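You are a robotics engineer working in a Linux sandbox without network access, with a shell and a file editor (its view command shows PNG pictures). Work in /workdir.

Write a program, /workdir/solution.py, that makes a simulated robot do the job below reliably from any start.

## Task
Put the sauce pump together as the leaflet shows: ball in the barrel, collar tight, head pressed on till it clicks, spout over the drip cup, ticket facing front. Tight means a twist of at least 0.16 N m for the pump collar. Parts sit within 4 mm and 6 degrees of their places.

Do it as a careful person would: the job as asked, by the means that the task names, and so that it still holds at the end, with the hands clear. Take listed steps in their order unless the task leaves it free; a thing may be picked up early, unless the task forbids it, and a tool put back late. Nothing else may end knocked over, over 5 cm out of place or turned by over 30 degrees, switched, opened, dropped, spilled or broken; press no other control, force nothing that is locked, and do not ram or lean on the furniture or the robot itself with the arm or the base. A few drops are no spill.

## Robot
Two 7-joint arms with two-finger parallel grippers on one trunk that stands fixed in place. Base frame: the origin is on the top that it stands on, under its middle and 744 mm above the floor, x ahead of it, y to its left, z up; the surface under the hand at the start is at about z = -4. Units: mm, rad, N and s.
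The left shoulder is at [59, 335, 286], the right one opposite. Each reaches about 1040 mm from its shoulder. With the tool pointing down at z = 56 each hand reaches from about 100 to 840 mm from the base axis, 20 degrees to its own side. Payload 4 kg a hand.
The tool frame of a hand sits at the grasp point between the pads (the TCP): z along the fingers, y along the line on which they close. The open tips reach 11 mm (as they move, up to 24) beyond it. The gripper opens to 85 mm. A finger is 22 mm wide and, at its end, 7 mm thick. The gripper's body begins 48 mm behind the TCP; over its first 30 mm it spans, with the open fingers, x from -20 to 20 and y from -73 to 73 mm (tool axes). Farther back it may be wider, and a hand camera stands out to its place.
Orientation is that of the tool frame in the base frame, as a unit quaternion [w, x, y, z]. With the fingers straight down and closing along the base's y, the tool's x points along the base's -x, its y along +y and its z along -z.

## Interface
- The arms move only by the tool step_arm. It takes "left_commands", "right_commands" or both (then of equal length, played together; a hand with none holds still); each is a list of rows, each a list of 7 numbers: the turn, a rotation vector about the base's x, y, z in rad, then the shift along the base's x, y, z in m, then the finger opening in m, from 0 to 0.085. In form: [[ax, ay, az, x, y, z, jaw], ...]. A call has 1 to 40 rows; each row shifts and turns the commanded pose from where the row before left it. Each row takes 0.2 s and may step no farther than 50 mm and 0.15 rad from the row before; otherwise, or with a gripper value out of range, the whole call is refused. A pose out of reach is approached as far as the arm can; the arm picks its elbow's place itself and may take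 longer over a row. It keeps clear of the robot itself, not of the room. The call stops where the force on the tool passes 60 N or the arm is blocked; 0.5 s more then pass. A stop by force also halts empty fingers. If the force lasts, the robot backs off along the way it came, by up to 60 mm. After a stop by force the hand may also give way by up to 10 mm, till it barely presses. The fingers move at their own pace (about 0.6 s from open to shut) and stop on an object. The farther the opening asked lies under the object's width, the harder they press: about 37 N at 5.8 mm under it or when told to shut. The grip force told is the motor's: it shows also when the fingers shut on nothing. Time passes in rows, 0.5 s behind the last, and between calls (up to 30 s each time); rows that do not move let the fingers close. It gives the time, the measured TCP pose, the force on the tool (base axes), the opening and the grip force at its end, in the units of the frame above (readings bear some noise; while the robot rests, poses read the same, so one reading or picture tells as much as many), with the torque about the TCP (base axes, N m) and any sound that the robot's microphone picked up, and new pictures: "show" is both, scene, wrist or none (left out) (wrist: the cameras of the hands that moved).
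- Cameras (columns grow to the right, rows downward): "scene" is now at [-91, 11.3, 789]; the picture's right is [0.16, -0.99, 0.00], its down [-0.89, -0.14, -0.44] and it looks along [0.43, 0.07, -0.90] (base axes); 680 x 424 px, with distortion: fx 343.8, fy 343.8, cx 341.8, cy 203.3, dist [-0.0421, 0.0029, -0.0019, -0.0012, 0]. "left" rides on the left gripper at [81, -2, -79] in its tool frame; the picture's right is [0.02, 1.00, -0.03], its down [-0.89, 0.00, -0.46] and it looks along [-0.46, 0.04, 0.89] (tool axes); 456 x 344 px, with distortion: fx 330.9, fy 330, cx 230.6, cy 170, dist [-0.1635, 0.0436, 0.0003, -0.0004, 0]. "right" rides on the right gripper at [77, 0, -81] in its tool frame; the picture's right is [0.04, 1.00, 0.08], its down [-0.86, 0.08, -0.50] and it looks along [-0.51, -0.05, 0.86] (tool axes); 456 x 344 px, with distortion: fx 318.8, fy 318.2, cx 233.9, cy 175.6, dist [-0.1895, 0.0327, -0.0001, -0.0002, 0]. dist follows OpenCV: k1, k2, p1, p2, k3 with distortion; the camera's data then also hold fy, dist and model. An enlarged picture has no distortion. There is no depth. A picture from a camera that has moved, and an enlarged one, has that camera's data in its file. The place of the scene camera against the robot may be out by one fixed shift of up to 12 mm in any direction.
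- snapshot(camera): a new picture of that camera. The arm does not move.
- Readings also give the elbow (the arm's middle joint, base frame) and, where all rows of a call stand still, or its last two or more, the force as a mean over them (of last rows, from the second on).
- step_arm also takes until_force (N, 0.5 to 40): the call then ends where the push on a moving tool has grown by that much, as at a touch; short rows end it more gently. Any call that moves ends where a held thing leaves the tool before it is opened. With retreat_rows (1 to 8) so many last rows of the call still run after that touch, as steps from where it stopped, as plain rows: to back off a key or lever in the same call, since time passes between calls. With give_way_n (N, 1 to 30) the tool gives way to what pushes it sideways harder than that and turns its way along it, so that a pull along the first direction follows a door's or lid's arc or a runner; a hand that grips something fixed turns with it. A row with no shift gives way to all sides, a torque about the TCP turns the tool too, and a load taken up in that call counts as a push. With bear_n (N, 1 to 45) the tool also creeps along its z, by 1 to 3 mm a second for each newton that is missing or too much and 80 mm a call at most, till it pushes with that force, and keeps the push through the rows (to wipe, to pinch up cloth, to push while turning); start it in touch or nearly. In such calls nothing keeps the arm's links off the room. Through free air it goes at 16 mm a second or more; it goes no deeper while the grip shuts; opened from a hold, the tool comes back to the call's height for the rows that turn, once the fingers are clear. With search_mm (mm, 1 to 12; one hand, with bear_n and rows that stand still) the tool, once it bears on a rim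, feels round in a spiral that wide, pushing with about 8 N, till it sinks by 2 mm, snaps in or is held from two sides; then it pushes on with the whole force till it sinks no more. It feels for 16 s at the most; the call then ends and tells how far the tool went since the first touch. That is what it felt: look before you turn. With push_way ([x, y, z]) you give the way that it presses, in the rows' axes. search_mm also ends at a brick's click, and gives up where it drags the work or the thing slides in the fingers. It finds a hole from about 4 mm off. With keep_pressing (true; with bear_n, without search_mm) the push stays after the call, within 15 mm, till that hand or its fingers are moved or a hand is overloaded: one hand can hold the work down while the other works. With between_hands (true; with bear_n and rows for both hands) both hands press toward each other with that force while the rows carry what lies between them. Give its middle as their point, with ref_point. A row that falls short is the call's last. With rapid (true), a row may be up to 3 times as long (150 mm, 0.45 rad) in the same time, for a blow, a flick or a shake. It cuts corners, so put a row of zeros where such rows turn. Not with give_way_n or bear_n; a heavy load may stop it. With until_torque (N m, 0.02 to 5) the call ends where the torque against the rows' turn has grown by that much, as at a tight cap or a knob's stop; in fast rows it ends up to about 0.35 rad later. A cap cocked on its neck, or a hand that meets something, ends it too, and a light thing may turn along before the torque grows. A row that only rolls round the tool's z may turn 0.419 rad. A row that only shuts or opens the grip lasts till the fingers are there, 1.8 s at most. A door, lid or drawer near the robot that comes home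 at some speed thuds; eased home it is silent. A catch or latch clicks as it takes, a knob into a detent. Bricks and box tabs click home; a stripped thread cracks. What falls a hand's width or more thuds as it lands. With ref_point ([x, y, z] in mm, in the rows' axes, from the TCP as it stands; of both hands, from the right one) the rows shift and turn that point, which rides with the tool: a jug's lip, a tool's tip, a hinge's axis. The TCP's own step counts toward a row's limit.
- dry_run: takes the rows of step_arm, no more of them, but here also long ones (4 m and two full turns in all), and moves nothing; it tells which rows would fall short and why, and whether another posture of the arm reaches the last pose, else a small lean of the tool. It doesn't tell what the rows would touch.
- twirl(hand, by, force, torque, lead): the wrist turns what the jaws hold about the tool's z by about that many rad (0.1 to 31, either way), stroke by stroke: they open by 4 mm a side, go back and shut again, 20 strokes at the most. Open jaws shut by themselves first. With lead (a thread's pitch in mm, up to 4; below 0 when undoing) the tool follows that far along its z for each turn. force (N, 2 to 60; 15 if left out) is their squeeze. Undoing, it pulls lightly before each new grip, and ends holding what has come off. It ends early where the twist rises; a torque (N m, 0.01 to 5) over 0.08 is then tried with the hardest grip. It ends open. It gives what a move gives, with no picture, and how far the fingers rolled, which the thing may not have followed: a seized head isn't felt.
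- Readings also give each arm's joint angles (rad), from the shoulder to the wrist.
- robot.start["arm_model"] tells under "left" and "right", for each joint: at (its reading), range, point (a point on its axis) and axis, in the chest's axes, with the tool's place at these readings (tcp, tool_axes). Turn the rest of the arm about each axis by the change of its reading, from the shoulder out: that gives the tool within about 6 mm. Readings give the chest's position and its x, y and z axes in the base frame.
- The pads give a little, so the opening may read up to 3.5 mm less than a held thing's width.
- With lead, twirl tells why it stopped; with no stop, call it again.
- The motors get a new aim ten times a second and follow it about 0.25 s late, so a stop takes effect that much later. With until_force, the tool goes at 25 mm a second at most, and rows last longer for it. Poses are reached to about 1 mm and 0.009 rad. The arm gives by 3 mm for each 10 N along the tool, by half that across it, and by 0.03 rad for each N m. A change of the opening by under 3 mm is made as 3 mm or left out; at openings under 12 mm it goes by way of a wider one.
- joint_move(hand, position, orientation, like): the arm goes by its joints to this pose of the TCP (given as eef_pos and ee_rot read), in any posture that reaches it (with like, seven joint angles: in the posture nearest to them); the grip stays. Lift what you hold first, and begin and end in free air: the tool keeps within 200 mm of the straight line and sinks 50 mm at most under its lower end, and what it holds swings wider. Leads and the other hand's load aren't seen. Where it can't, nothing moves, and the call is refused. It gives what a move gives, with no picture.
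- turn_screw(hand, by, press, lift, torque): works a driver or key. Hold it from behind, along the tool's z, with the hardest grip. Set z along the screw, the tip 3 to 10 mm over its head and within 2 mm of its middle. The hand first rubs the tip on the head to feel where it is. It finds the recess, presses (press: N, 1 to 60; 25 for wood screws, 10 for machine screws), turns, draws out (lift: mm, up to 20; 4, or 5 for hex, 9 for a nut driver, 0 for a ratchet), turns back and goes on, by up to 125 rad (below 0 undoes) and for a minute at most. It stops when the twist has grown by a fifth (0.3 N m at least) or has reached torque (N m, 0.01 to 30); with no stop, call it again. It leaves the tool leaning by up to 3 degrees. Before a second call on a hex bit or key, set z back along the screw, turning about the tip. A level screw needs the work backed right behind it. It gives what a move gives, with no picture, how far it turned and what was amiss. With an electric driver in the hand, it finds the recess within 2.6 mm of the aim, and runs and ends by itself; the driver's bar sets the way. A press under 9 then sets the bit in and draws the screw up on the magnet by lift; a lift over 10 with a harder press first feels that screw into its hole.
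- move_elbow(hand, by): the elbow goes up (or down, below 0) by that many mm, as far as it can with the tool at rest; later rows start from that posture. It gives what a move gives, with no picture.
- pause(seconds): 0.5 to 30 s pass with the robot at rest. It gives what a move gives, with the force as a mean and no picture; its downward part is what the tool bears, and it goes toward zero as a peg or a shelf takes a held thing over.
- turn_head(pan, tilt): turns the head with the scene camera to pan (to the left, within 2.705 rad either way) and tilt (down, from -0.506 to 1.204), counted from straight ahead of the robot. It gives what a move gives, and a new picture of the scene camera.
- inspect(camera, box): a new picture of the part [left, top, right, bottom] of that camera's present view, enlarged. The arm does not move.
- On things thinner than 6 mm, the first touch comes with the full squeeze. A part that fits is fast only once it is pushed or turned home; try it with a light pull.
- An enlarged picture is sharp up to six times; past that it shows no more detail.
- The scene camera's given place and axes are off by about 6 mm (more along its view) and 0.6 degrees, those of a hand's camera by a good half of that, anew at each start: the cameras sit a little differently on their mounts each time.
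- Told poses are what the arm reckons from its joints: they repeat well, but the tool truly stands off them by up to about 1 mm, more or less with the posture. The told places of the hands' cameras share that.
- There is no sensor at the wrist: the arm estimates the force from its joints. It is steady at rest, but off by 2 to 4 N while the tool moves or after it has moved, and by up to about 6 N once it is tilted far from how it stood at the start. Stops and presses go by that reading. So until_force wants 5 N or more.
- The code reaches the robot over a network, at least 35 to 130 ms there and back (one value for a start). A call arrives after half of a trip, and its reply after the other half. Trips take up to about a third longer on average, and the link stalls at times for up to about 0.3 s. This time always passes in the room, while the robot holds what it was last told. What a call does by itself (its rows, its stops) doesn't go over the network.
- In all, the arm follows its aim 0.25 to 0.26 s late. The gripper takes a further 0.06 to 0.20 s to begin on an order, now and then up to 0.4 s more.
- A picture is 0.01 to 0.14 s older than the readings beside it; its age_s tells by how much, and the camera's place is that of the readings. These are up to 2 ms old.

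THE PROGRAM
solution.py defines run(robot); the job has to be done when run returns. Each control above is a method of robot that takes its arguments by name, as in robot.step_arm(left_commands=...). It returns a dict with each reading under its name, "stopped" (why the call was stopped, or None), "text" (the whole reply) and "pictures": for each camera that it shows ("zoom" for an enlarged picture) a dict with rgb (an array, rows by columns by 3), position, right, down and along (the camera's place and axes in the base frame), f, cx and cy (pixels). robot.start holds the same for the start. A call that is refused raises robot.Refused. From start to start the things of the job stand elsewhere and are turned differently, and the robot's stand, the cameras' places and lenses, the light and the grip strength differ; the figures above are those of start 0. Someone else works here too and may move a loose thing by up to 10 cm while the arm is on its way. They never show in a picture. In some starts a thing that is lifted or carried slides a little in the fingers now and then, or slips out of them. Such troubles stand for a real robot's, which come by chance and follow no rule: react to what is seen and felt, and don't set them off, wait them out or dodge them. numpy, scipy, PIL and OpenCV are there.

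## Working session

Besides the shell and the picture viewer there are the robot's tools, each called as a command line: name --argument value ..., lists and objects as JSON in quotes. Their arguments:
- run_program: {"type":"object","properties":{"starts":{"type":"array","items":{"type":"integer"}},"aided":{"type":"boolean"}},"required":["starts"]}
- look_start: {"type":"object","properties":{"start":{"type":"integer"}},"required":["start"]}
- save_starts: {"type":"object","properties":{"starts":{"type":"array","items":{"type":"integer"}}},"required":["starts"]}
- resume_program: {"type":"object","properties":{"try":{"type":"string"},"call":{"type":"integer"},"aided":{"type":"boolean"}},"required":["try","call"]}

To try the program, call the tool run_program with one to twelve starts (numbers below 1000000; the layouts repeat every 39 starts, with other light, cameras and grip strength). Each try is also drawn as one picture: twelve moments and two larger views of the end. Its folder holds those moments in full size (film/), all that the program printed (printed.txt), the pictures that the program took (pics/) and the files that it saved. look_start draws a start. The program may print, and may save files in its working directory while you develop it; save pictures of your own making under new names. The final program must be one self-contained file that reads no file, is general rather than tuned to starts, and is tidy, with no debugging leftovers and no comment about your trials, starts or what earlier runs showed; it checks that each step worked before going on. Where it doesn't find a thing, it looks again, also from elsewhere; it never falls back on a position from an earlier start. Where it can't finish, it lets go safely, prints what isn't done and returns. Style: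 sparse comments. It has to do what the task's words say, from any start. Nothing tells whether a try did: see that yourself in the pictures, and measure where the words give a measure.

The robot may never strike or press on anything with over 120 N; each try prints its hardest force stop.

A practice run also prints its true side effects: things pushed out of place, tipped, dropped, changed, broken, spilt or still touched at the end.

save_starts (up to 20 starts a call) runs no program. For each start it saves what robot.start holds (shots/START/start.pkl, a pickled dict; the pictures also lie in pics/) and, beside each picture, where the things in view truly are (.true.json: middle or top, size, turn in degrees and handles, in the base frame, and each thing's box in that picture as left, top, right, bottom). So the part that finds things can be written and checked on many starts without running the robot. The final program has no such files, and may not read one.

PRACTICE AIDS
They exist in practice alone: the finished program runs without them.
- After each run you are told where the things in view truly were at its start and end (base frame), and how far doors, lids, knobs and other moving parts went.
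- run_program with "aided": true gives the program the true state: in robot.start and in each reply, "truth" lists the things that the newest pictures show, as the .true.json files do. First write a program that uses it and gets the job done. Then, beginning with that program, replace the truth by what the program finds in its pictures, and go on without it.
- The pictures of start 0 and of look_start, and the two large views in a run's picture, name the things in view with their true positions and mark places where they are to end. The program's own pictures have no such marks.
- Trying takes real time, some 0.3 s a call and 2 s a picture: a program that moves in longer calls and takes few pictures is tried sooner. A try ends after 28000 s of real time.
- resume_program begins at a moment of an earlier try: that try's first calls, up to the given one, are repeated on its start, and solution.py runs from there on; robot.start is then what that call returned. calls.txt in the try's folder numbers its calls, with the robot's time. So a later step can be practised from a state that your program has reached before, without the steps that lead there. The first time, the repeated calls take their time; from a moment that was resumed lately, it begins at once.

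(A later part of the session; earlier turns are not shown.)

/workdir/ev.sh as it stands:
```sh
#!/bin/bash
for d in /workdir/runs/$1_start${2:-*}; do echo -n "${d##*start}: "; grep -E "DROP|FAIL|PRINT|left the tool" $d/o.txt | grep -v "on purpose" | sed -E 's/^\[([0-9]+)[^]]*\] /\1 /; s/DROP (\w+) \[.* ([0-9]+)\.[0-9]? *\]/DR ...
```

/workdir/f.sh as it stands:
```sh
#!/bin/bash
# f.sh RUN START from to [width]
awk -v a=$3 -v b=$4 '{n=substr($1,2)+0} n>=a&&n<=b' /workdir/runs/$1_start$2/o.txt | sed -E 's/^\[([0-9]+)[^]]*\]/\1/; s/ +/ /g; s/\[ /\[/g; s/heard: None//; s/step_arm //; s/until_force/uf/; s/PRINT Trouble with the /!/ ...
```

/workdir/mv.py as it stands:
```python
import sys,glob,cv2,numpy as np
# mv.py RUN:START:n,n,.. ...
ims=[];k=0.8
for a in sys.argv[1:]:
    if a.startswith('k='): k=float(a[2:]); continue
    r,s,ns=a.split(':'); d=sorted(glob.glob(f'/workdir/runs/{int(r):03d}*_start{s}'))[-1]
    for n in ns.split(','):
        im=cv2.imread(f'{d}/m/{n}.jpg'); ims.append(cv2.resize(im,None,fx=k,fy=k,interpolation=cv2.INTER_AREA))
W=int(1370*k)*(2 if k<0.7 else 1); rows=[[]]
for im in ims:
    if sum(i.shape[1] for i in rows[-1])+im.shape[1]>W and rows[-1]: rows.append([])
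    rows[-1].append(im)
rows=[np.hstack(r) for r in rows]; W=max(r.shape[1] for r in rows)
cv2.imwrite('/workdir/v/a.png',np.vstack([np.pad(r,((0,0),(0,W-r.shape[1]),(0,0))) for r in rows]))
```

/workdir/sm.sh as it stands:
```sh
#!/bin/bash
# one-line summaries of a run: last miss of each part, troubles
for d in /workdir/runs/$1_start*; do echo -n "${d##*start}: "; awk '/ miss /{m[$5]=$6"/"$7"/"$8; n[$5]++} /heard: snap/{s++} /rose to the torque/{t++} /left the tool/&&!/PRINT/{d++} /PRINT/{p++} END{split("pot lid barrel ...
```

run_program --starts '[136,137,138,139,140,141,142,143]'

```text
start 136: the program ran to its end; ended at 724 s after 530 calls; force stops 0; side effects: none; picture: runs/067_start136/film.png
truly, at the start (base frame, mm): square sauce pot middle [356.0, 499.0, 46.0], turned -153.0 degrees; sauce pot lid middle [205.0, 279.0, 11.0], turned -61.0 degrees; pump barrel middle [426.0, -112.0, 65.0], turned 159.0 degrees; valve ball middle [347.0, -133.0, 9.0], turned 66.0 degrees; pump spring middle [355.0, -18.0, 14.0], turned 153.0 degrees; pump plunger middle [401.0, -21.0, 30.0], turned -53.0 degrees; drip cup middle [243.0, -65.0, 9.0], turned -54.0 degrees; oyster sauce ticket middle [185.0, 445.0, 24.0], turned 91.0 degrees; pump collar middle [144.0, -192.0, 12.0], turned 13.0 degrees; pump head middle [209.0, -293.0, 10.0], turned 111.0 degrees; leaflet middle [524.0, 216.0, 120.0], turned -91.0 degrees; draining board middle [386.0, -129.0, 18.0], turned -91.0 degrees; tasting cups carton middle [494.0, 588.0, 102.0], turned -65.0 degrees; tasting cups carton middle [586.0, -330.0, 102.0], turned -89.0 degrees
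truly, at the end (base frame, mm): square sauce pot middle [277.0, 132.0, 52.0], turned 2.0 degrees; sauce pot lid middle [277.0, 133.0, 109.0], turned -88.0 degrees; pump spring middle [275.0, 133.0, 102.0], turned 161.0 degrees; pump plunger middle [276.0, 133.0, 152.0], turned -52.0 degrees; drip cup middle [185.0, 125.0, 15.0], turned 116.0 degrees; oyster sauce ticket middle [238.0, 32.0, 26.0], turned -86.0 degrees; pump collar middle [277.0, 133.0, 127.0], turned 113.0 degrees; pump head middle [236.0, 130.0, 188.0], turned -85.0 degrees; tasting cups carton middle [494.0, 588.0, 102.0], turned -65.0 degrees; ticket rest middle [185.0, 445.0, 4.0], turned -89.0 degrees

start 137: the program ran to its end; ended at 584 s after 494 calls; force stops 0; side effects: none; picture: runs/067_start137/film.png
truly, at the start (base frame, mm): square sauce pot middle [479.0, 381.0, 48.0], turned -83.0 degrees; sauce pot lid middle [196.0, 407.0, 12.0], turned -153.0 degrees; pump barrel middle [474.0, -83.0, 67.0], turned 22.0 degrees; valve ball middle [397.0, -153.0, 10.0], turned -9.0 degrees; pump spring middle [284.0, 192.0, 21.0], turned -54.0 degrees; pump plunger middle [92.0, -175.0, 31.0], turned -83.0 degrees; drip cup middle [271.0, -113.0, 10.0], turned -75.0 degrees; oyster sauce ticket middle [323.0, 412.0, 25.0], turned 91.0 degrees; pump collar middle [140.0, -50.0, 13.0], turned 98.0 degrees; pump head middle [449.0, -232.0, 11.0], turned -110.0 degrees; ticket rest middle [323.0, 412.0, 5.0], turned -89.0 degrees; draining board middle [456.0, -119.0, 20.0], turned -92.0 degrees; leaflet middle [644.0, 54.0, 126.0], turned -92.0 degrees; tasting cups carton middle [637.0, 600.0, 95.0], turned -32.0 degrees
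truly, at the end (base frame, mm): square sauce pot middle [391.0, 153.0, 53.0], turned 177.0 degrees; sauce pot lid middle [390.0, 153.0, 112.0], turned 176.0 degrees; pump plunger middle [390.0, 154.0, 156.0], turned -30.0 degrees; drip cup middle [298.0, 155.0, 16.0], turned 89.0 degrees; oyster sauce ticket middle [341.0, 54.0, 27.0], turned -91.0 degrees; pump collar middle [390.0, 153.0, 130.0], turned -73.0 degrees; pump head middle [349.0, 155.0, 193.0], turned -92.0 degrees; ticket rest middle [325.0, 413.0, 5.0], turned -87.0 degrees

start 138: the program ran to its end; ended at 620 s after 528 calls; force stops 0; side effects: none; picture: runs/067_start138/film.png
truly, at the start (base frame, mm): square sauce pot middle [465.0, 468.0, 50.0], turned 156.0 degrees; sauce pot lid middle [244.0, 372.0, 14.0], turned -97.0 degrees; pump barrel middle [452.0, -39.0, 69.0], turned -67.0 degrees; valve ball middle [380.0, -38.0, 12.0], turned 155.0 degrees; pump spring middle [327.0, -178.0, 17.0], turned 168.0 degrees; pump plunger middle [208.0, 142.0, 33.0], turned -129.0 degrees; drip cup middle [244.0, -77.0, 12.0], turned 146.0 degrees; oyster sauce ticket middle [371.0, 565.0, 27.0], turned 77.0 degrees; pump collar middle [251.0, 50.0, 15.0], turned -142.0 degrees; pump head middle [240.0, -192.0, 13.0], turned -102.0 degrees; draining board middle [409.0, -29.0, 22.0], turned -110.0 degrees; tasting cups carton middle [613.0, -294.0, 107.0], turned -97.0 degrees; leaflet middle [652.0, 217.0, 132.0], turned -97.0 degrees; ticket rest middle [371.0, 565.0, 7.0], turned -103.0 degrees
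truly, at the end (base frame, mm): square sauce pot middle [398.0, 213.0, 55.0], turned 82.0 degrees; sauce pot lid middle [397.0, 213.0, 114.0], turned -96.0 degrees; pump plunger middle [395.0, 213.0, 158.0], turned -120.0 degrees; drip cup middle [306.0, 223.0, 18.0], turned -40.0 degrees; oyster sauce ticket middle [340.0, 120.0, 29.0], turned -96.0 degrees; pump collar middle [397.0, 213.0, 132.0], turned 54.0 degrees; pump head middle [352.0, 218.0, 192.0], turned -96.0 degrees; ticket rest middle [371.0, 565.0, 7.0], turned -103.0 degrees

start 139: the program ran to its end; ended at 574 s after 462 calls; force stops 0; side effects: none; picture: runs/067_start139/film.png
truly, at the start (base frame, mm): square sauce pot middle [275.0, 337.0, 41.0], turned -160.0 degrees; sauce pot lid middle [466.0, 495.0, 6.0], turned 48.0 degrees; pump barrel middle [495.0, -73.0, 60.0], turned 8.0 degrees; valve ball middle [404.0, -143.0, 4.0], turned -122.0 degrees; pump spring middle [401.0, -11.0, 9.0], turned 67.0 degrees; pump plunger middle [350.0, -61.0, 25.0], turned -113.0 degrees; drip cup middle [171.0, -153.0, 4.0], turned -44.0 degrees; oyster sauce ticket middle [244.0, 455.0, 19.0], turned 137.0 degrees; pump collar middle [198.0, 43.0, 7.0], turned -87.0 degrees; pump head middle [366.0, -220.0, 5.0], turned 62.0 degrees; draining board middle [461.0, -118.0, 14.0], turned -97.0 degrees; leaflet middle [547.0, 181.0, 118.0], turned -86.0 degrees; tasting cups carton middle [604.0, -332.0, 96.0], turned -123.0 degrees; ticket rest middle [244.0, 455.0, 0.0], turned -43.0 degrees
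truly, at the end (base frame, mm): square sauce pot middle [371.0, 142.0, 47.0], turned 177.0 degrees; sauce pot lid middle [371.0, 141.0, 104.0], turned -3.0 degrees; pump barrel middle [370.0, 141.0, 70.0], turned 0.0 degrees; pump spring middle [369.0, 141.0, 98.0], turned 56.0 degrees; pump plunger middle [370.0, 141.0, 147.0], turned -123.0 degrees; drip cup middle [280.0, 143.0, 10.0], turned 45.0 degrees; oyster sauce ticket middle [323.0, 45.0, 21.0], turned -91.0 degrees; pump collar middle [371.0, 141.0, 122.0], turned 110.0 degrees; pump head middle [330.0, 142.0, 184.0], turned -91.0 degrees; ticket rest middle [244.0, 455.0, 0.0], turned -43.0 degrees

start 140: the program ran to its end; ended at 659 s after 608 calls; force stops 0; side effects: none; picture: runs/067_start140/film.png
truly, at the start (base frame, mm): square sauce pot middle [357.0, 353.0, 44.0], turned -71.0 degrees; sauce pot lid middle [210.0, 309.0, 9.0], turned 95.0 degrees; pump barrel middle [440.0, -80.0, 64.0], turned 25.0 degrees; valve ball middle [383.0, -111.0, 7.0], turned -72.0 degrees; pump spring middle [293.0, -101.0, 11.0], turned -57.0 degrees; pump plunger middle [410.0, -174.0, 28.0], turned -2.0 degrees; drip cup middle [186.0, -94.0, 7.0], turned -130.0 degrees; oyster sauce ticket middle [412.0, 493.0, 22.0], turned 80.0 degrees; pump collar middle [203.0, -25.0, 10.0], turned -91.0 degrees; pump head middle [368.0, -254.0, 8.0], turned -86.0 degrees; draining board middle [417.0, -92.0, 16.0], turned -85.0 degrees; tasting cups carton middle [628.0, -285.0, 93.0], turned -126.0 degrees; leaflet middle [618.0, 223.0, 122.0], turned -83.0 degrees
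truly, at the end (base frame, mm): square sauce pot middle [356.0, 151.0, 50.0], turned -89.0 degrees; sauce pot lid middle [367.0, 152.0, 112.0], turned 94.0 degrees; pump barrel middle [369.0, 153.0, 78.0], turned 28.0 degrees; valve ball middle [368.0, 153.0, 80.0], turned -61.0 degrees; pump spring middle [368.0, 153.0, 106.0], turned -62.0 degrees; pump plunger middle [363.0, 152.0, 156.0], turned 0.0 degrees; drip cup middle [263.0, 146.0, 13.0], turned 9.0 degrees; oyster sauce ticket middle [313.0, 50.0, 24.0], turned -87.0 degrees; pump collar middle [366.0, 152.0, 130.0], turned -58.0 degrees; pump head middle [318.0, 149.0, 191.0], turned -86.0 degrees; ticket rest middle [414.0, 492.0, 2.0], turned -98.0 degrees; tasting cups carton middle [591.0, 610.0, 93.0], turned -98.0 degrees
Trouble with the head: the head does not line up.

start 141: the program ran to its end; ended at 652 s after 553 calls; force stops 0; side effects: none; picture: runs/067_start141/film.png
truly, at the start (base frame, mm): square sauce pot middle [389.0, 181.0, 42.0], turned 173.0 degrees; sauce pot lid middle [173.0, 60.0, 6.0], turned 4.0 degrees; pump barrel middle [384.0, -229.0, 63.0], turned -68.0 degrees; valve ball middle [285.0, -280.0, 6.0], turned -45.0 degrees; pump spring middle [476.0, -6.0, 9.0], turned 98.0 degrees; pump plunger middle [155.0, -79.0, 0.0], turned 94.0 degrees; drip cup middle [194.0, -259.0, 4.0], turned -59.0 degrees; oyster sauce ticket middle [340.0, 326.0, 19.0], turned 74.0 degrees; pump collar middle [81.0, -184.0, 7.0], turned -78.0 degrees; pump head middle [224.0, -432.0, 5.0], turned -9.0 degrees; tasting cups carton middle [596.0, -545.0, 88.0], turned -98.0 degrees; leaflet middle [621.0, -54.0, 116.0], turned -89.0 degrees; draining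 board middle [339.0, -255.0, 13.0], turned -101.0 degrees
truly, at the end (base frame, mm): square sauce pot middle [358.0, -28.0, 48.0], turned 172.0 degrees; sauce pot lid middle [359.0, -27.0, 109.0], turned -7.0 degrees; pump barrel middle [359.0, -27.0, 73.0], turned -75.0 degrees; valve ball middle [359.0, -28.0, 75.0], turned 26.0 degrees; pump spring middle [358.0, -28.0, 102.0], turned 93.0 degrees; pump plunger middle [359.0, -27.0, 154.0], turned 145.0 degrees; drip cup middle [262.0, -18.0, 10.0], turned 130.0 degrees; oyster sauce ticket middle [298.0, -124.0, 21.0], turned -96.0 degrees; pump collar middle [359.0, -27.0, 128.0], turned 60.0 degrees; pump head middle [317.0, -23.0, 192.0], turned -96.0 degrees

start 142: the program ran to its end; ended at 645 s after 491 calls; force stops 0; side effects: none; picture: runs/067_start142/film.png
truly, at the start (base frame, mm): square sauce pot middle [390.0, 9.0, 47.0], turned -36.0 degrees; sauce pot lid middle [148.0, 16.0, 11.0], turned -45.0 degrees; pump barrel middle [451.0, -375.0, 67.0], turned 125.0 degrees; valve ball middle [413.0, -450.0, 9.0], turned 117.0 degrees; pump spring middle [273.0, -134.0, 19.0], turned 37.0 degrees; pump plunger middle [307.0, -281.0, 36.0], turned 80.0 degrees; drip cup middle [338.0, -502.0, 9.0], turned -11.0 degrees; oyster sauce ticket middle [359.0, 167.0, 24.0], turned 74.0 degrees; pump collar middle [190.0, -397.0, 12.0], turned -137.0 degrees; pump head middle [421.0, -594.0, 10.0], turned -61.0 degrees; tasting cups carton middle [637.0, -653.0, 102.0], turned -90.0 degrees; draining board middle [450.0, -415.0, 18.0], turned -70.0 degrees; leaflet middle [642.0, -213.0, 132.0], turned -84.0 degrees; tasting cups carton middle [590.0, 287.0, 102.0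], turned -111.0 degrees; ticket rest middle [359.0, 167.0, 4.0], turned -106.0 degrees
truly, at the end (base frame, mm): square sauce pot middle [370.0, -180.0, 53.0], turned -88.0 degrees; sauce pot lid middle [370.0, -181.0, 112.0], turned -87.0 degrees; pump plunger middle [371.0, -181.0, 157.0], turned 83.0 degrees; drip cup middle [275.0, -187.0, 15.0], turned 82.0 degrees; oyster sauce ticket middle [329.0, -284.0, 26.0], turned -87.0 degrees; pump collar middle [370.0, -181.0, 131.0], turned 66.0 degrees; pump head middle [329.0, -184.0, 195.0], turned -86.0 degrees; child shirts carton middle [475.0, 640.0, 97.0], turned -88.0 degrees; folded red t-shirt middle [30.0, 761.0, 48.0], turned -86.0 degrees; folded red t-shirt middle [26.0, 763.0, 27.0], turned -85.0 degrees; folded red t-shirt middle [25.0, 757.0, 6.0], turned -87.0 degrees

start 143: the program ran to its end; ended at 736 s after 571 calls; force stops 0; side effects: none; picture: runs/067_start143/film.png
truly, at the start (base frame, mm): square sauce pot middle [305.0, 79.0, 40.0], turned 76.0 degrees; sauce pot lid middle [36.0, 167.0, 5.0], turned 120.0 degrees; pump barrel middle [315.0, -275.0, 58.0], turned -82.0 degrees; valve ball middle [237.0, -340.0, 3.0], turned -174.0 degrees; pump spring middle [387.0, -339.0, 8.0], turned -80.0 degrees; pump plunger middle [85.0, -174.0, 23.0], turned -5.0 degrees; drip cup middle [169.0, -218.0, 3.0], turned -48.0 degrees; oyster sauce ticket middle [369.0, 263.0, 18.0], turned 70.0 degrees; pump collar middle [-1.0, -163.0, 6.0], turned -113.0 degrees; tasting cups carton middle [501.0, -529.0, 84.0], turned -111.0 degrees; leaflet middle [537.0, -90.0, 126.0], turned -105.0 degrees; draining board middle [288.0, -300.0, 12.0], turned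 -109.0 degrees
truly, at the end (base frame, mm): square sauce pot middle [285.0, -59.0, 45.0], turned 82.0 degrees; sauce pot lid middle [284.0, -59.0, 102.0], turned 172.0 degrees; pump barrel middle [285.0, -59.0, 69.0], turned -90.0 degrees; pump spring middle [285.0, -58.0, 95.0], turned -7.0 degrees; pump plunger middle [285.0, -59.0, 144.0], turned 73.0 degrees; drip cup middle [195.0, -49.0, 9.0], turned 163.0 degrees; oyster sauce ticket middle [229.0, -150.0, 20.0], turned -96.0 degrees; pump collar middle [284.0, -59.0, 119.0], turned -132.0 degrees; pump head middle [246.0, -54.0, 180.0], turned -97.0 degrees; tasting cups carton middle [501.0, -529.0, 84.0], turned -111.0 degrees; child shirts carton middle [534.0, 732.0, 95.0], turned -98.0 degrees
Trouble with the plunger: it slipped out of the fingers.
```

```bash
cd /workdir && ./sm.sh 067; ./ev.sh 067; grep -n "STEP" runs/067_start140/o.txt; grep -E " m[0-9]+ (lid|pot) " runs/067_start140/o.txt | cut -c1-170
```

```text
136: pot2 0.7/-0.1/0.5 lid2 0.1/-0.2/0.2 bar2 0.3/-0.1/0.5 plu2 0.3/-0.4/0.1 col3 0.1/0.1/0.4 hea4 1.8/0.6/1.1 cup3 2.3/0.4/0.2 tic4 0.4/0.3/0.9 snap1 tight1 drops0 prints0
137: pot2 0.3/0.1/0.4 lid2 0.6/0.3/0.2 bar2 0.6/0.2/0.2 plu2 0.2/0.4/0.3 col3 0.2/-0.1/0.3 hea4 1.2/0.1/0.9 cup3 0.6/-0.1/0.1 tic3 1.7/-0.1/1.2 snap1 tight1 drops0 prints0
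138: pot2 0.4/0.1/0.6 lid2 0.2/0.3/0.3 bar2 0.5/0.3/3.0 plu2 0.5/0.2/0.2 col3 0.1/-0.7/0.2 hea4 6.0/2.2/7.0 cup3 1.8/0.2/0.1 tic3 1.0/0.2/0.7 snap1 tight1 drops0 prints0
139: pot2 1.0/-0.3/0.2 lid2 0.8/0.9/0.2 bar2 0.5/1.0/0.7 plu2 1.2/2.2/0.5 col3 0.4/-0.8/0.4 hea3 0.7/1.3/1.0 cup3 1.0/0.3/0.2 tic3 0.8/0.2/0.9 snap1 tight1 drops0 prints0
140: pot2 0.5/-0.1/0.3 lid2 0.9/0.6/0.3 bar2 1.0/-0.0/0.3 plu2 0.4/-0.3/0.1 col4 0.5/-0.1/0.3 hea5 4.7/2.9/4.0 cup3 1.2/-0.1/0.0 tic3 0.4/0.3/0.3 snap1 tight1 drops0 prints1
141: pot2 0.9/0.3/0.6 lid2 1.0/0.7/0.2 bar2 0.6/0.6/0.5 plu3 0.9/-0.6/0.1 col4 0.5/-0.7/0.3 hea4 0.4/0.9/0.1 cup3 0.7/0.2/0.3 tic4 1.1/-0.0/0.3 snap1 tight1 drops0 prints0
142: pot2 1.0/-0.1/0.6 lid2 0.3/0.6/0.1 bar2 0.5/0.2/0.1 plu2 0.2/-0.2/0.1 col4 0.4/-0.5/0.5 hea3 1.7/0.1/0.8 cup3 1.0/0.1/0.3 tic3 0.9/-0.2/0.6 snap1 tight1 drops0 prints0
143: pot2 0.6/0.1/0.3 lid2 0.3/0.4/0.2 bar2 0.4/0.4/0.6 plu3 0.9/3.1/0.3 col3 2.2/-0.3/0.4 hea5 0.4/-0.5/0.7 cup3 1.0/-0.0/0.2 tic3 1.0/0.4/0.1 snap1 tight1 drops1 prints1
136: 
137: 
138: 
139: 
140: 482 head does not line up.|
141: 
142: 
143: 313  SLIP|313 it slipped out of fingers.|
15:[98 72s 188r] STEP pot
25:[130 125s 235r] STEP lid
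35:[166 165s 290r] STEP barrel
45:[197 192s 338r] STEP ball
57:[235 221s 386r] STEP spring
70:[273 252s 438r] STEP plunger
83:[328 301s 549r] STEP collar
103:[379 428s 822r] STEP head
153:[541 566s 1236r] STEP cup
163:[563 602s 1290r] STEP ticket
177:[600 658s 1360r] STEP ticket
180:[602 658s 1362r] STEP cup
183:[605 658s 1364r] STEP head
[67 72s 130r] m3 pot 0.89 s0.87/0.87@1.0 l0.92/0.94@1.0 r0.90/0.92@0.8 at [357.5 353.7  44.8] tilt 0.4
[70 72s 137r] m4 lid 0.83 s0.86/0.87@1.0 l0.82/0.83@1.0 r0.83/0.88@1.0 at [210.  309.5   8.7] tilt 0.1
[114 106s 205r] m15 pot 0.85 s0.89/0.89@0.9 l0.82/0.83@0.9 r0.89/0.91@0.8 at [357.8 353.2  45.3] tilt 0.5
[123 116s 220r] m16 pot 0.77 s0.85/0.85@0.8 l0.83/0.83@0.5 r0.72/0.75@1.0 at [356.2 150.6 138. ] tilt 0.4
[130 125s 235r] m17 pot 0.83 s0.87/0.87@0.6 l0.81/0.82@0.7 r0.85/0.86@0.7 at [356.4 150.5  49.9] tilt 0.2
[150 148s 264r] m18 lid 0.76 s0.84/0.86@0.7 l0.78/0.78@0.8 r0.75/0.77@0.9 at [210.  309.6   9. ] tilt 0.1
[159 158s 279r] m19 lid 0.79 s0.86/0.87@0.6 l0.81/0.82@0.8 r0.75/0.80@0.9 at [356.5 151.  132.6] tilt 0.1
[166 165s 289r] m20 lid 0.76 s0.82/0.82@0.9 l0.80/0.80@1.0 r0.73/0.74@0.9 at [357.3 152.  108.7] tilt 0.1
[364 398s 752r] m40 lid 0.71 s0.76/0.81@0.4 l0.65/0.73@0.4 r0.77/0.80@0.4 at [358. 153.  99.] tilt 0.2
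[376 428s 818r] m42 lid 0.71 s0.93/0.95@0.3 l0.68/0.74@0.4 r0.74/0.77@0.5 at [356.6 151.4  98.2] tilt 0.3
```

View /workdir/runs/067_start140/film.png

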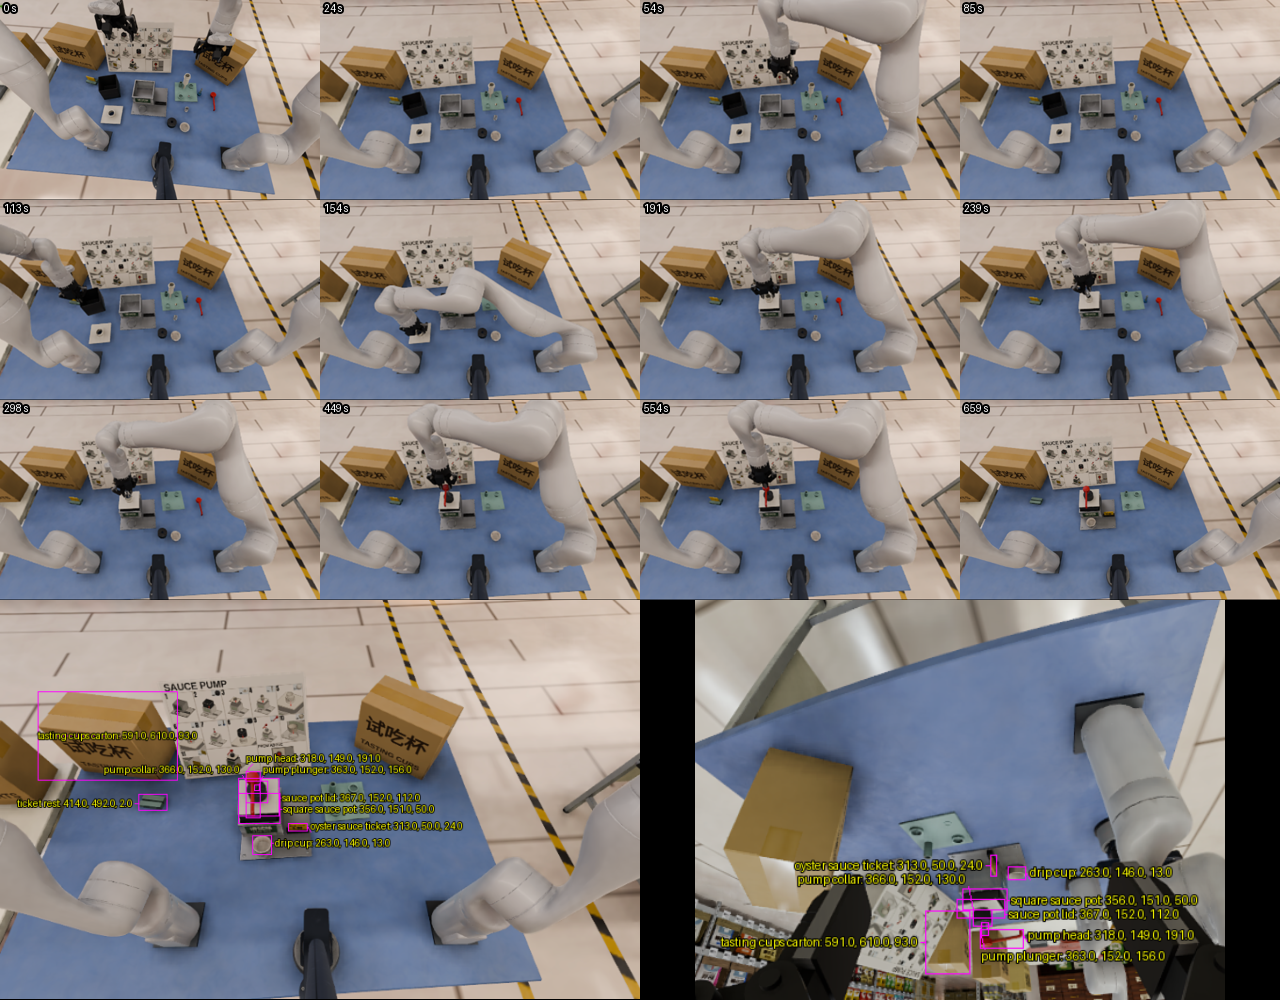

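```bash
cd /workdir && ./f.sh 067 140 379 541 160; ./f.sh 067 140 604 620; echo; grep -n "STEP head" runs/067_start138/o.txt
```

```text
379 m43 collar 0.71 s0.77/0.81@0.6 l0.66/0.68@0.9 r0.79/0.82@0.8 at [356.4 151.4 126.8] tilt 0.3
379 miss collar 0.5 -0.1 0.3
379 STEP head
379 miss head 405.5 -182.3 0.4
382 plan head 0.0r right cost 1.3 grip 0.4 tilt 0 roll -0.2
388 m44 head 0.82 s0.85/0.88@0.9 l0.77/0.84@1.0 r0.88/0.91@1.0 at [369. -251.3 7.1] tilt 1.0
390 right {'uf': 8.0} pos [409.6, -250.7, 26.1] F [-0.4, -0.7, -0.7] open 46.0 stop: 
397 m45 head 0.72 s0.76/0.78@0.9 l0.71/0.72@0.7 r0.68/0.71@0.8 at [315. 151.5 209.9] tilt 1.3
397 slide [-1.2 0.2 0.3] [0.5 -0.8 -0.9]
401 m46 head 0.69 s0.77/0.77@0.8 l0.67/0.70@0.7 r0.66/0.67@0.8 at [316. 151. 209.8] tilt 0.7
401 slide [-0.2 -0.1 -0.1] [0.4 0.2 -0. ]
403 right {'uf': 6.0} pos [358.1, 151.5, 216.3] F [-2.0, 1.9, 0.8] open 32.4 TOUCH 
419 m47 head 0.68 s0.70/0.71@0.8 l0.64/0.68@0.7 r0.68/0.71@0.7 at [317.1 150. 199.6] tilt 11.8
419 slide [-1.9 0. -1. ] [-0.3 -11.7 -0.2]
424 m48 head 0.77 s0.85/0.87@1.0 l0.71/0.73@1.0 r0.89/0.91@1.0 at [317. 150.2 197.6] tilt 11.7
424 miss head 4.5 2.9 11.7
427 plan head 0.0r right cost 0.8 grip 0.4 tilt 12 roll -0.9
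433 m49 head 0.77 s0.85/0.87@1.0 l0.71/0.74@1.0 r0.87/0.88@1.0 at [316.8 150. 198.5] tilt 11.6
435 right {'uf': 8.0} pos [361.1, 150.6, 211.6] F [-1.4, 1.8, -2.4] open 46.7 stop: 
442 m50 head 0.68 s0.71/0.74@0.9 l0.61/0.69@0.7 r0.71/0.72@0.8 at [313.1 149.6 209.5] tilt 0.7
442 slide [-1.5 0.1 0.7] [0.3 -0.4 -0.4]
446 m51 head 0.68 s0.72/0.72@0.9 l0.60/0.67@0.7 r0.70/0.72@0.8 at [318.1 149.8 210.7] tilt 0.6
446 slide [0.4 -0.2 -0.3] [0.3 -0.1 0. ]
448 right {'uf': 6.0} pos [359.7, 150.0, 216.1] F [-2.6, -0.5, -1.1] open 32.4 TOUCH 
461 m52 head 0.68 s0.73/0.74@0.8 l0.60/0.68@0.7 r0.70/0.71@0.8 at [317.6 148.8 196.4] tilt 0.1
461 slide [-0.1 0.2 0.9] [-0. 0.3 -0. ]
466 m53 head 0.67 s0.73/0.74@0.8 l0.66/0.69@0.7 r0.63/0.66@0.8 at [320.4 149.5 212.5] tilt 0.4
466 slide [1.5 -0.3 -2.8] [0.1 -0.3 -0.1]
470 m54 head 0.69 s0.73/0.74@0.8 l0.64/0.70@0.7 r0.70/0.72@0.8 at [320.1 152.1 208.6] tilt 0.3
470 slide [-1.3 0.2 1.5] [0.1 0. 0.2]
474 m55 head 0.69 s0.76/0.76@0.9 l0.62/0.67@0.7 r0.71/0.72@0.8 at [323.2 152.6 209.6] tilt 0.6
474 slide [-0.4 0.2 1.3] [0.2 -0.4 -0.1]
478 m56 head 0.68 s0.74/0.75@0.9 l0.57/0.67@0.7 r0.71/0.72@0.8 at [322.3 154.6 211.8] tilt 0.2
478 slide [0. -0.1 -1.2] [-0.1 0.2 0.1]
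482 m57 head 0.68 s0.75/0.75@0.9 l0.61/0.66@0.7 r0.68/0.69@0.8 at [318.9 153.8 210.3] tilt 0.3
482 slide [0.2 -0.1 0.5] [0.2 -0.4 -0.1]
482 !head: the head does not line up.
487 m58 head 0.70 s0.72/0.73@0.8 l0.64/0.69@0.7 r0.73/0.74@0.8 at [320.9 153.6 210.7] tilt 0.6
487 slide [0.1 0. -0.4] [0. 0.6 -0. ]
491 m59 head 0.69 s0.73/0.73@0.9 l0.65/0.68@0.7 r0.69/0.71@0.8 at [324.8 153.1 211.2] tilt 0.3
491 slide [0.1 -0.3 -0.4] [-0.1 -0.3 0. ]
495 m60 head 0.69 s0.74/0.74@0.8 l0.66/0.67@0.7 r0.69/0.70@0.8 at [319.9 152.9 210.7] tilt 0.4
495 slide [0. 0. -0.2] [-0.2 -0.2 -0. ]
497 right {'uf': 6.0} pos [361.7, 153.9, 216.2] F [-1.2, -0.7, -2.2] open 32.4 TOUCH 
510 m61 head 0.68 s0.74/0.74@0.8 l0.62/0.68@0.7 r0.69/0.70@0.8 at [320.9 153. 196.9] tilt 0.4
510 slide [-0.1 0.4 1.1] [-0.3 0.2 0. ]
515 m62 head 0.78 s0.84/0.85@1.0 l0.73/0.75@1.0 r0.86/0.87@1.0 at [321.4 153.3 196.9] tilt 1.1
515 miss head 2.1 6.1 1.4
520 right {'uf': 6.0} pos [363.0, 152.2, 235.9] F [-2.3, 1.8, 0.1] open 0.0 TOUCH 
535 right {} pos [362.9, 152.0, 230.6] F [-5.4, -0.4, 22.6] open 0.0 stop: heard: snap
541 m63 head 0.80 s0.80/0.81@1.0 l0.79/0.79@1.0 r0.86/0.87@1.0 at [318.3 152.1 189.7] tilt 3.9
541 miss head 5.0 1.3 4.1
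541 STEP cup
541 miss cup 252.2 -5.1 0.2
605 m73 cup 0.69 s0.80/0.83@1.0 l0.66/0.80@0.8 r0.63/0.80@0.8 at [263.1 146.6 12.3] tilt 0.0
605 miss cup 1.2 -0.1 0.0
605 STEP head
608 m74 head 0.75 s0.79/0.80@1.0 l0.78/0.79@1.0 r0.70/0.72@1.0 at [318.6 152.7 191.4] tilt 3.8
608 miss head 4.7 2.9 4.0
608 END maxrss 335 cpu 98

102:[363 407s 803r] STEP head
152:[525 619s 1163r] STEP head
```

```bash
cd /workdir && cat tx.sh; ./tx.sh 067 140 right 403 404 405 406 407 408 409 410 411 412 413 414 415 416 | cut -c1-170; echo; ./tx.sh 067 140 right 435 436 437 438 448 449 450 451 452 453 454 455 456 457 458 462 463| cut -c1-170; python3 mv.py k=0.9 067:140:46,47,50,52,53
```

```text
#!/bin/bash
# tx.sh RUN START side n... : readings after given calls
python3 - "$@" <<'PY'
import sys,re
r,s,side,*ns=sys.argv[1:]
t=open(f'/workdir/runs/{r}_start{s}/texts.txt').read()
for n in ns:
    m=re.search(r'(?:^|\n)'+n+r' (\w+) (\{.*?\})(.*?)(?=\n\d+ \w+ \{|\Z)',t,re.S)
    print(n,m[1],m[2],*[f"{k} {x[1]}" for k in('eef_pos','force','opening','grip_force') if (x:=re.search(side+'_'+k+r': (.*)',m[3]))],*re.findall(r'stopped in.*',m[3]))
PY
403 step_arm {'until_force': 6.0} eef_pos [358.1, 151.5, 216.3] force [-2.0, 1.9, 0.8] opening 32.4 grip_force 24.1 stopped in row 5 (right hand): the force on the tool c
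404 step_arm {} eef_pos [357.4, 151.8, 216.2] force [-0.8, 2.2, 3.1] opening 32.4 grip_force 23.5
405 step_arm {} eef_pos [356.6, 151.2, 216.2] force [-1.0, 2.4, 5.2] opening 32.4 grip_force 23.4
406 step_arm {} eef_pos [356.9, 151.6, 216.1] force [-2.1, 0.7, 6.9] opening 32.4 grip_force 24.4
407 step_arm {} eef_pos [356.8, 151.5, 216.1] force [-2.3, 1.4, 7.2] opening 32.4 grip_force 23.7
408 step_arm {} eef_pos [358.0, 151.5, 215.1] force [-2.3, 0.0, 9.9] opening 32.4 grip_force 23.3
409 step_arm {} eef_pos [357.9, 151.6, 214.9] force [-1.7, 0.0, 10.7] opening 32.4 grip_force 23.4
410 step_arm {} eef_pos [358.0, 151.8, 214.7] force [-1.0, 0.0, 13.4] opening 32.4 grip_force 22.9
411 step_arm {} eef_pos [357.9, 151.6, 214.0] force [-0.3, 1.0, 14.2] opening 32.4 grip_force 23.2
412 step_arm {} eef_pos [357.7, 151.3, 212.3] force [-0.2, 0.7, 13.3] opening 32.4 grip_force 23.0
413 step_arm {} eef_pos [357.5, 151.5, 212.3] force [-0.3, -1.3, 15.0] opening 32.4 grip_force 23.2
414 step_arm {} eef_pos [357.5, 151.5, 212.2] force [1.4, -0.8, 17.4] opening 32.4 grip_force 23.1
415 step_arm {} eef_pos [357.5, 151.5, 212.1] force [0.9, -1.3, 18.9] opening 32.4 grip_force 22.9
416 step_arm {} eef_pos [357.3, 150.5, 212.1] force [-1.7, -0.2, 0.4] opening 32.4 grip_force 22.0

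435 step_arm {'until_force': 8.0} eef_pos [361.1, 150.6, 211.6] force [-1.4, 1.8, -2.4] opening 46.7 grip_force 0.2
436 step_arm {} eef_pos [361.2, 150.6, 211.9] force [-1.3, 1.6, -2.1] opening 32.4 grip_force 23.3
437 step_arm {} eef_pos [360.8, 150.5, 262.3] force [-1.5, 0.8, -1.9] opening 32.4 grip_force 23.7
438 dry_run {}
448 step_arm {'until_force': 6.0} eef_pos [359.7, 150.0, 216.1] force [-2.6, -0.5, -1.1] opening 32.4 grip_force 23.4 stopped in row 5 (right hand): the force on the tool
449 step_arm {} eef_pos [359.8, 149.3, 216.1] force [-1.8, 0.9, 0.8] opening 32.4 grip_force 23.4
450 step_arm {} eef_pos [360.0, 149.5, 216.1] force [-1.8, 0.0, 2.6] opening 32.4 grip_force 23.7
451 step_arm {} eef_pos [360.0, 149.7, 216.1] force [-2.3, -0.7, 5.4] opening 32.4 grip_force 23.4
452 step_arm {} eef_pos [360.0, 149.7, 216.1] force [-2.5, -0.7, 6.5] opening 32.4 grip_force 23.9
453 step_arm {} eef_pos [359.9, 149.8, 216.0] force [-1.8, -1.0, 9.3] opening 32.4 grip_force 23.6
454 step_arm {} eef_pos [360.1, 150.0, 216.2] force [-2.2, -1.3, 10.9] opening 32.4 grip_force 23.6
455 step_arm {} eef_pos [360.1, 150.0, 216.1] force [-2.4, -0.4, 12.8] opening 32.4 grip_force 23.7
456 step_arm {} eef_pos [360.0, 150.1, 216.0] force [-2.3, -0.2, 14.7] opening 32.4 grip_force 23.1
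457 step_arm {} eef_pos [360.2, 150.1, 216.0] force [-1.7, 0.9, 17.6] opening 32.4 grip_force 23.3
458 step_arm {} eef_pos [359.4, 149.2, 216.1] force [-0.6, 1.4, -2.6] opening 32.4 grip_force 23.6
462 step_arm {} eef_pos [359.5, 149.5, 224.7] force [-1.2, 1.4, -3.5] opening 32.4 grip_force 23.7
463 step_arm {} eef_pos [360.6, 149.6, 229.4] force [0.0, 1.0, -1.8] opening 32.4 grip_force 23.4
```

View /workdir/v/a.png

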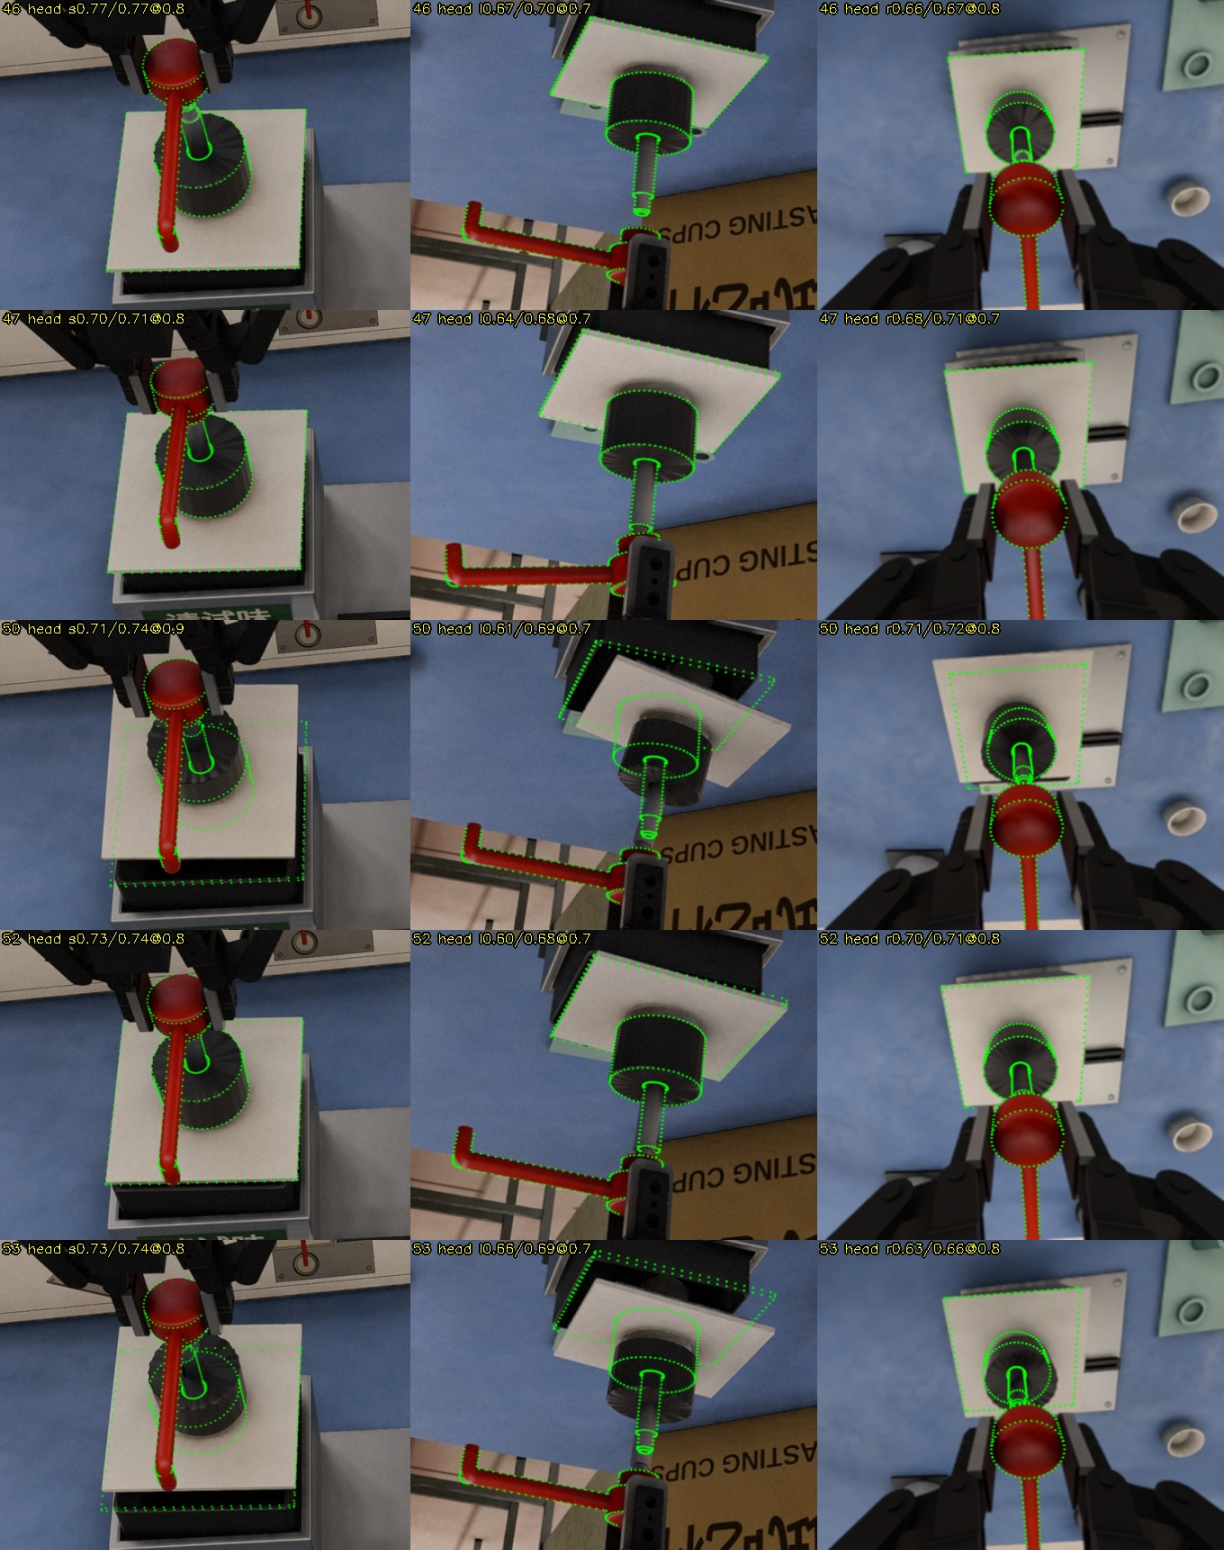

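```bash
cd /workdir && ./f.sh 067 138 363 470 150 | grep -v cup | head -32; ./f.sh 067 138 524 530; for r in 039 062; do ./sm.sh $r | sed -E 's/^([0-9]+):.*(hea[0-9]+ [^ ]+).*/\1 \2/' | tr '\n' ';'; echo; done; sed -n 1,137p src/20_models.py | grep -n -A3 -E '"(lid|plunger|collar|head|barrel|pot)"' | cut -c1-200 | head -50
```

```text
363 m41 collar 0.62 s0.65/0.79@0.7 l0.57/0.82@0.8 r0.63/0.69@0.9 at [397.3 212.8 132.2] tilt 0.2
363 miss collar 0.1 -0.7 0.2
363 STEP head
363 miss head 429.7 -182.1 6.7
365 plan head 0.0r left cost 1.8 grip 0.4 tilt 1 roll 1.0
372 m42 head 0.01 s0.02/0.10@0.9 l0.00/0.03@1.0 r0.01/0.05@0.9 at [240.9 -194. 13.4] tilt 2.9
379 m43 head 0.01 s0.01/0.20@0.4 l0.00/0.04@1.0 r0.01/0.07@1.0 at [240.5 -198.2 14.3] tilt 3.7
397 m44 head 0.81 s0.91/0.93@1.0 l0.70/0.75@0.3 r0.78/0.81@1.0 at [160.5 -161. 13.8] tilt 0.2
397 plan head 0.0r left cost 2.4 grip 0.4 tilt 0 roll 1.1
405 m45 head 0.84 s0.92/0.93@0.9 l0.92/0.94@1.0 r0.76/0.81@0.9 at [160.4 -161.6 12.7] tilt 1.3
407 left {'uf': 8.0} pos [199.9, -164.5, 31.6] F [0.8, -0.6, 0.1] open 46.5 stop: 
414 m46 head 0.68 s0.77/0.78@0.8 l0.70/0.72@0.7 r0.60/0.64@0.8 at [356.5 212.8 216.4] tilt 1.0
414 slide [-0.6 -0.1 -0. ] [0.1 -0.8 0.3]
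416 left {'uf': 6.0} pos [397.7, 211.7, 220.7] F [0.2, -0.5, -0.1] open 32.3 TOUCH 
429 m47 head 0.68 s0.75/0.76@0.8 l0.71/0.72@0.7 r0.63/0.63@0.8 at [357.8 212.5 203.4] tilt 10.3
429 slide [-1.7 -0.1 -1.7] [0.6 -10.3 0.1]
434 m48 head 0.80 s0.84/0.85@1.0 l0.94/0.94@1.0 r0.70/0.73@1.0 at [358.1 212.4 201.8] tilt 9.9
434 miss head 4.2 2.8 9.9
439 left {'uf': 6.0} pos [396.6, 211.9, 237.1] F [0.2, -1.0, 2.0] open 0.0 TOUCH 
447 left {} pos [394.9, 212.4, 232.8] F [-2.4, -0.8, 16.6] open 0.0 stop: heard: snap
453 m49 head 0.79 s0.83/0.84@1.0 l0.88/0.89@1.0 r0.72/0.73@1.0 at [351.2 212.8 191.1] tilt 6.9
453 miss head 6.4 0.8 6.9
466 right {'uf': 8.0} pos [250.7, -75.4, 33.6] F [1.1, 2.5, -2.0] open 65.3 stop: 
525 m59 cup 0.74 s0.83/0.86@1.0 l0.77/0.81@0.8 r0.64/0.80@0.8 at [305.5 222.9 18.6] tilt 0.1
525 miss cup 1.8 0.2 0.1
525 STEP head
528 m60 head 0.76 s0.83/0.84@1.0 l0.76/0.80@1.0 r0.73/0.75@1.0 at [351.6 213.1 192.5] tilt 6.9
528 miss head 6.0 2.2 7.0
528 END maxrss 340 cpu 92
20 hea4 1.0/1.5/0.8;21 hea4 0.8/1.7/1.3;22 hea4 0.3/0.6/1.3;23 hea4 0.9/0.5/0.4;24 hea3 0.4/0.6/1.2;25 hea4 0.9/2.2/1.0;26 hea4 0.8/0.5/0.6;49 hea4 0.4/2.0/1.0;
117 hea3 1.0/1.1/2.1;118 hea3 1.5/1.0/0.5;119 hea4 2.0/0.3/1.1;120 hea4 0.7/0.4/0.7;121 hea4 1.8/0.7/0.6;122 hea3 2.3/0.3/3.0;123 hea4 2.5/0.5/2.0;88 hea4 1.1/1.3/0.9;
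22:    "pot": [Block("black", both(49.9), both(49.9), (3, 100.6), wall=3, corner=6, rims=(1,)),
23-            Block("black", both(49.9), both(49.9), (0, 3), corner=6, rims=(0,))],
24:    "lid": [Block("white", both(46), both(46), (0, 5.7), wall=3, rims=()),
25-            Block("white", both(54), both(54), (5.7, 8.8), bore=15.6),
26-            Round("white", (8.8, 27.8), 19.1, 15.6, rims=(1,))],
27:    "barrel": [Round("white", (0, 48), 5.8, rims=(0,)),
28-               Round("white", (48, 55.8), (5.8, 15), rims=()),
29-               Round("white", (55.8, 113.6), 15, 11.9, rims=(0,), mouth=False),
30-               Round("white", (113.6, 116.5), 18.8, 11.9, mouth=False),
--
34:    "plunger": [Round("blue", (0, 12.6), 11.3),
35-                Round("mirror", (12.6, 56.6), 5.75),
36-                Round("mirror", (56.6, 65.4), 4.25, rims=(1,)),
37-                Round("chrome", (65.4, 66.7), (4.25, 3.15), rims=(1,), sides=False)],
38:    "collar": [Round("black", (0, 26), 25.2, 20, rims=(0,)),
39-               Round("black", (25, 26), 20, rims=(), sides=False),
40-               Round("black", (26, 30.3), 25.2, 6.7, rims=(1,))],
41:    "head": [Round("red", (0, 9.75), 10.9, rims=(0,)),
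42-             Round("red", (9.75, 23.6), 16.25),
43-             Round("red", (23.6, 26), (15, 10), rims=(), sides=False),
44-             Round("red", (16, 95), 4.2, at=pose((0, 0, 17.1), turn(EY * -1.591)), rims=()),
--
68:    "pot": Looks("black", (0, 0, 50), 45, 25, 2.5, 4, [EY * PI / 2]),
69:    "lid": Looks("white", (0, 0, 10), 40, 30, 2.5, 4, [EY * PI]),
70:    "barrel": Looks("white", (0, 0, 90), 12, 24, 1.7, 0, [EY * 1.51]),
71-    "ball": Looks("chrome", (0, 0, 6.65), 4, 12, 0.9, 0, []),
72-    "spring": Looks("wire", (0, 0, 17), 9, 14, 1.3, 0, [EY * PI / 2]),
73:    "plunger": Looks("blue", (0, 0, 7), 8, 14, 1.3, 0, [EY * 1.69]),
74:    "collar": Looks("black", (0, 0, 15), 20, 20, 1.7, 0, [EY * PI, EY * PI / 2]),
75:    "head": Looks("red", (0, 0, 17), 13, 10, 2.0, 1, [EX * PI, EX * PI / 2, EX * -PI / 2]),
76-    "cup": Looks("white", (0, 0, 12), 20, 24, 1.7, 0, [EY * PI, EY * 1.37]),
77-    "ticket": Looks("yellow", (0, 0, 25), 8, 18, 1.3, 2, [EY * PI / 2]),
78-}
```

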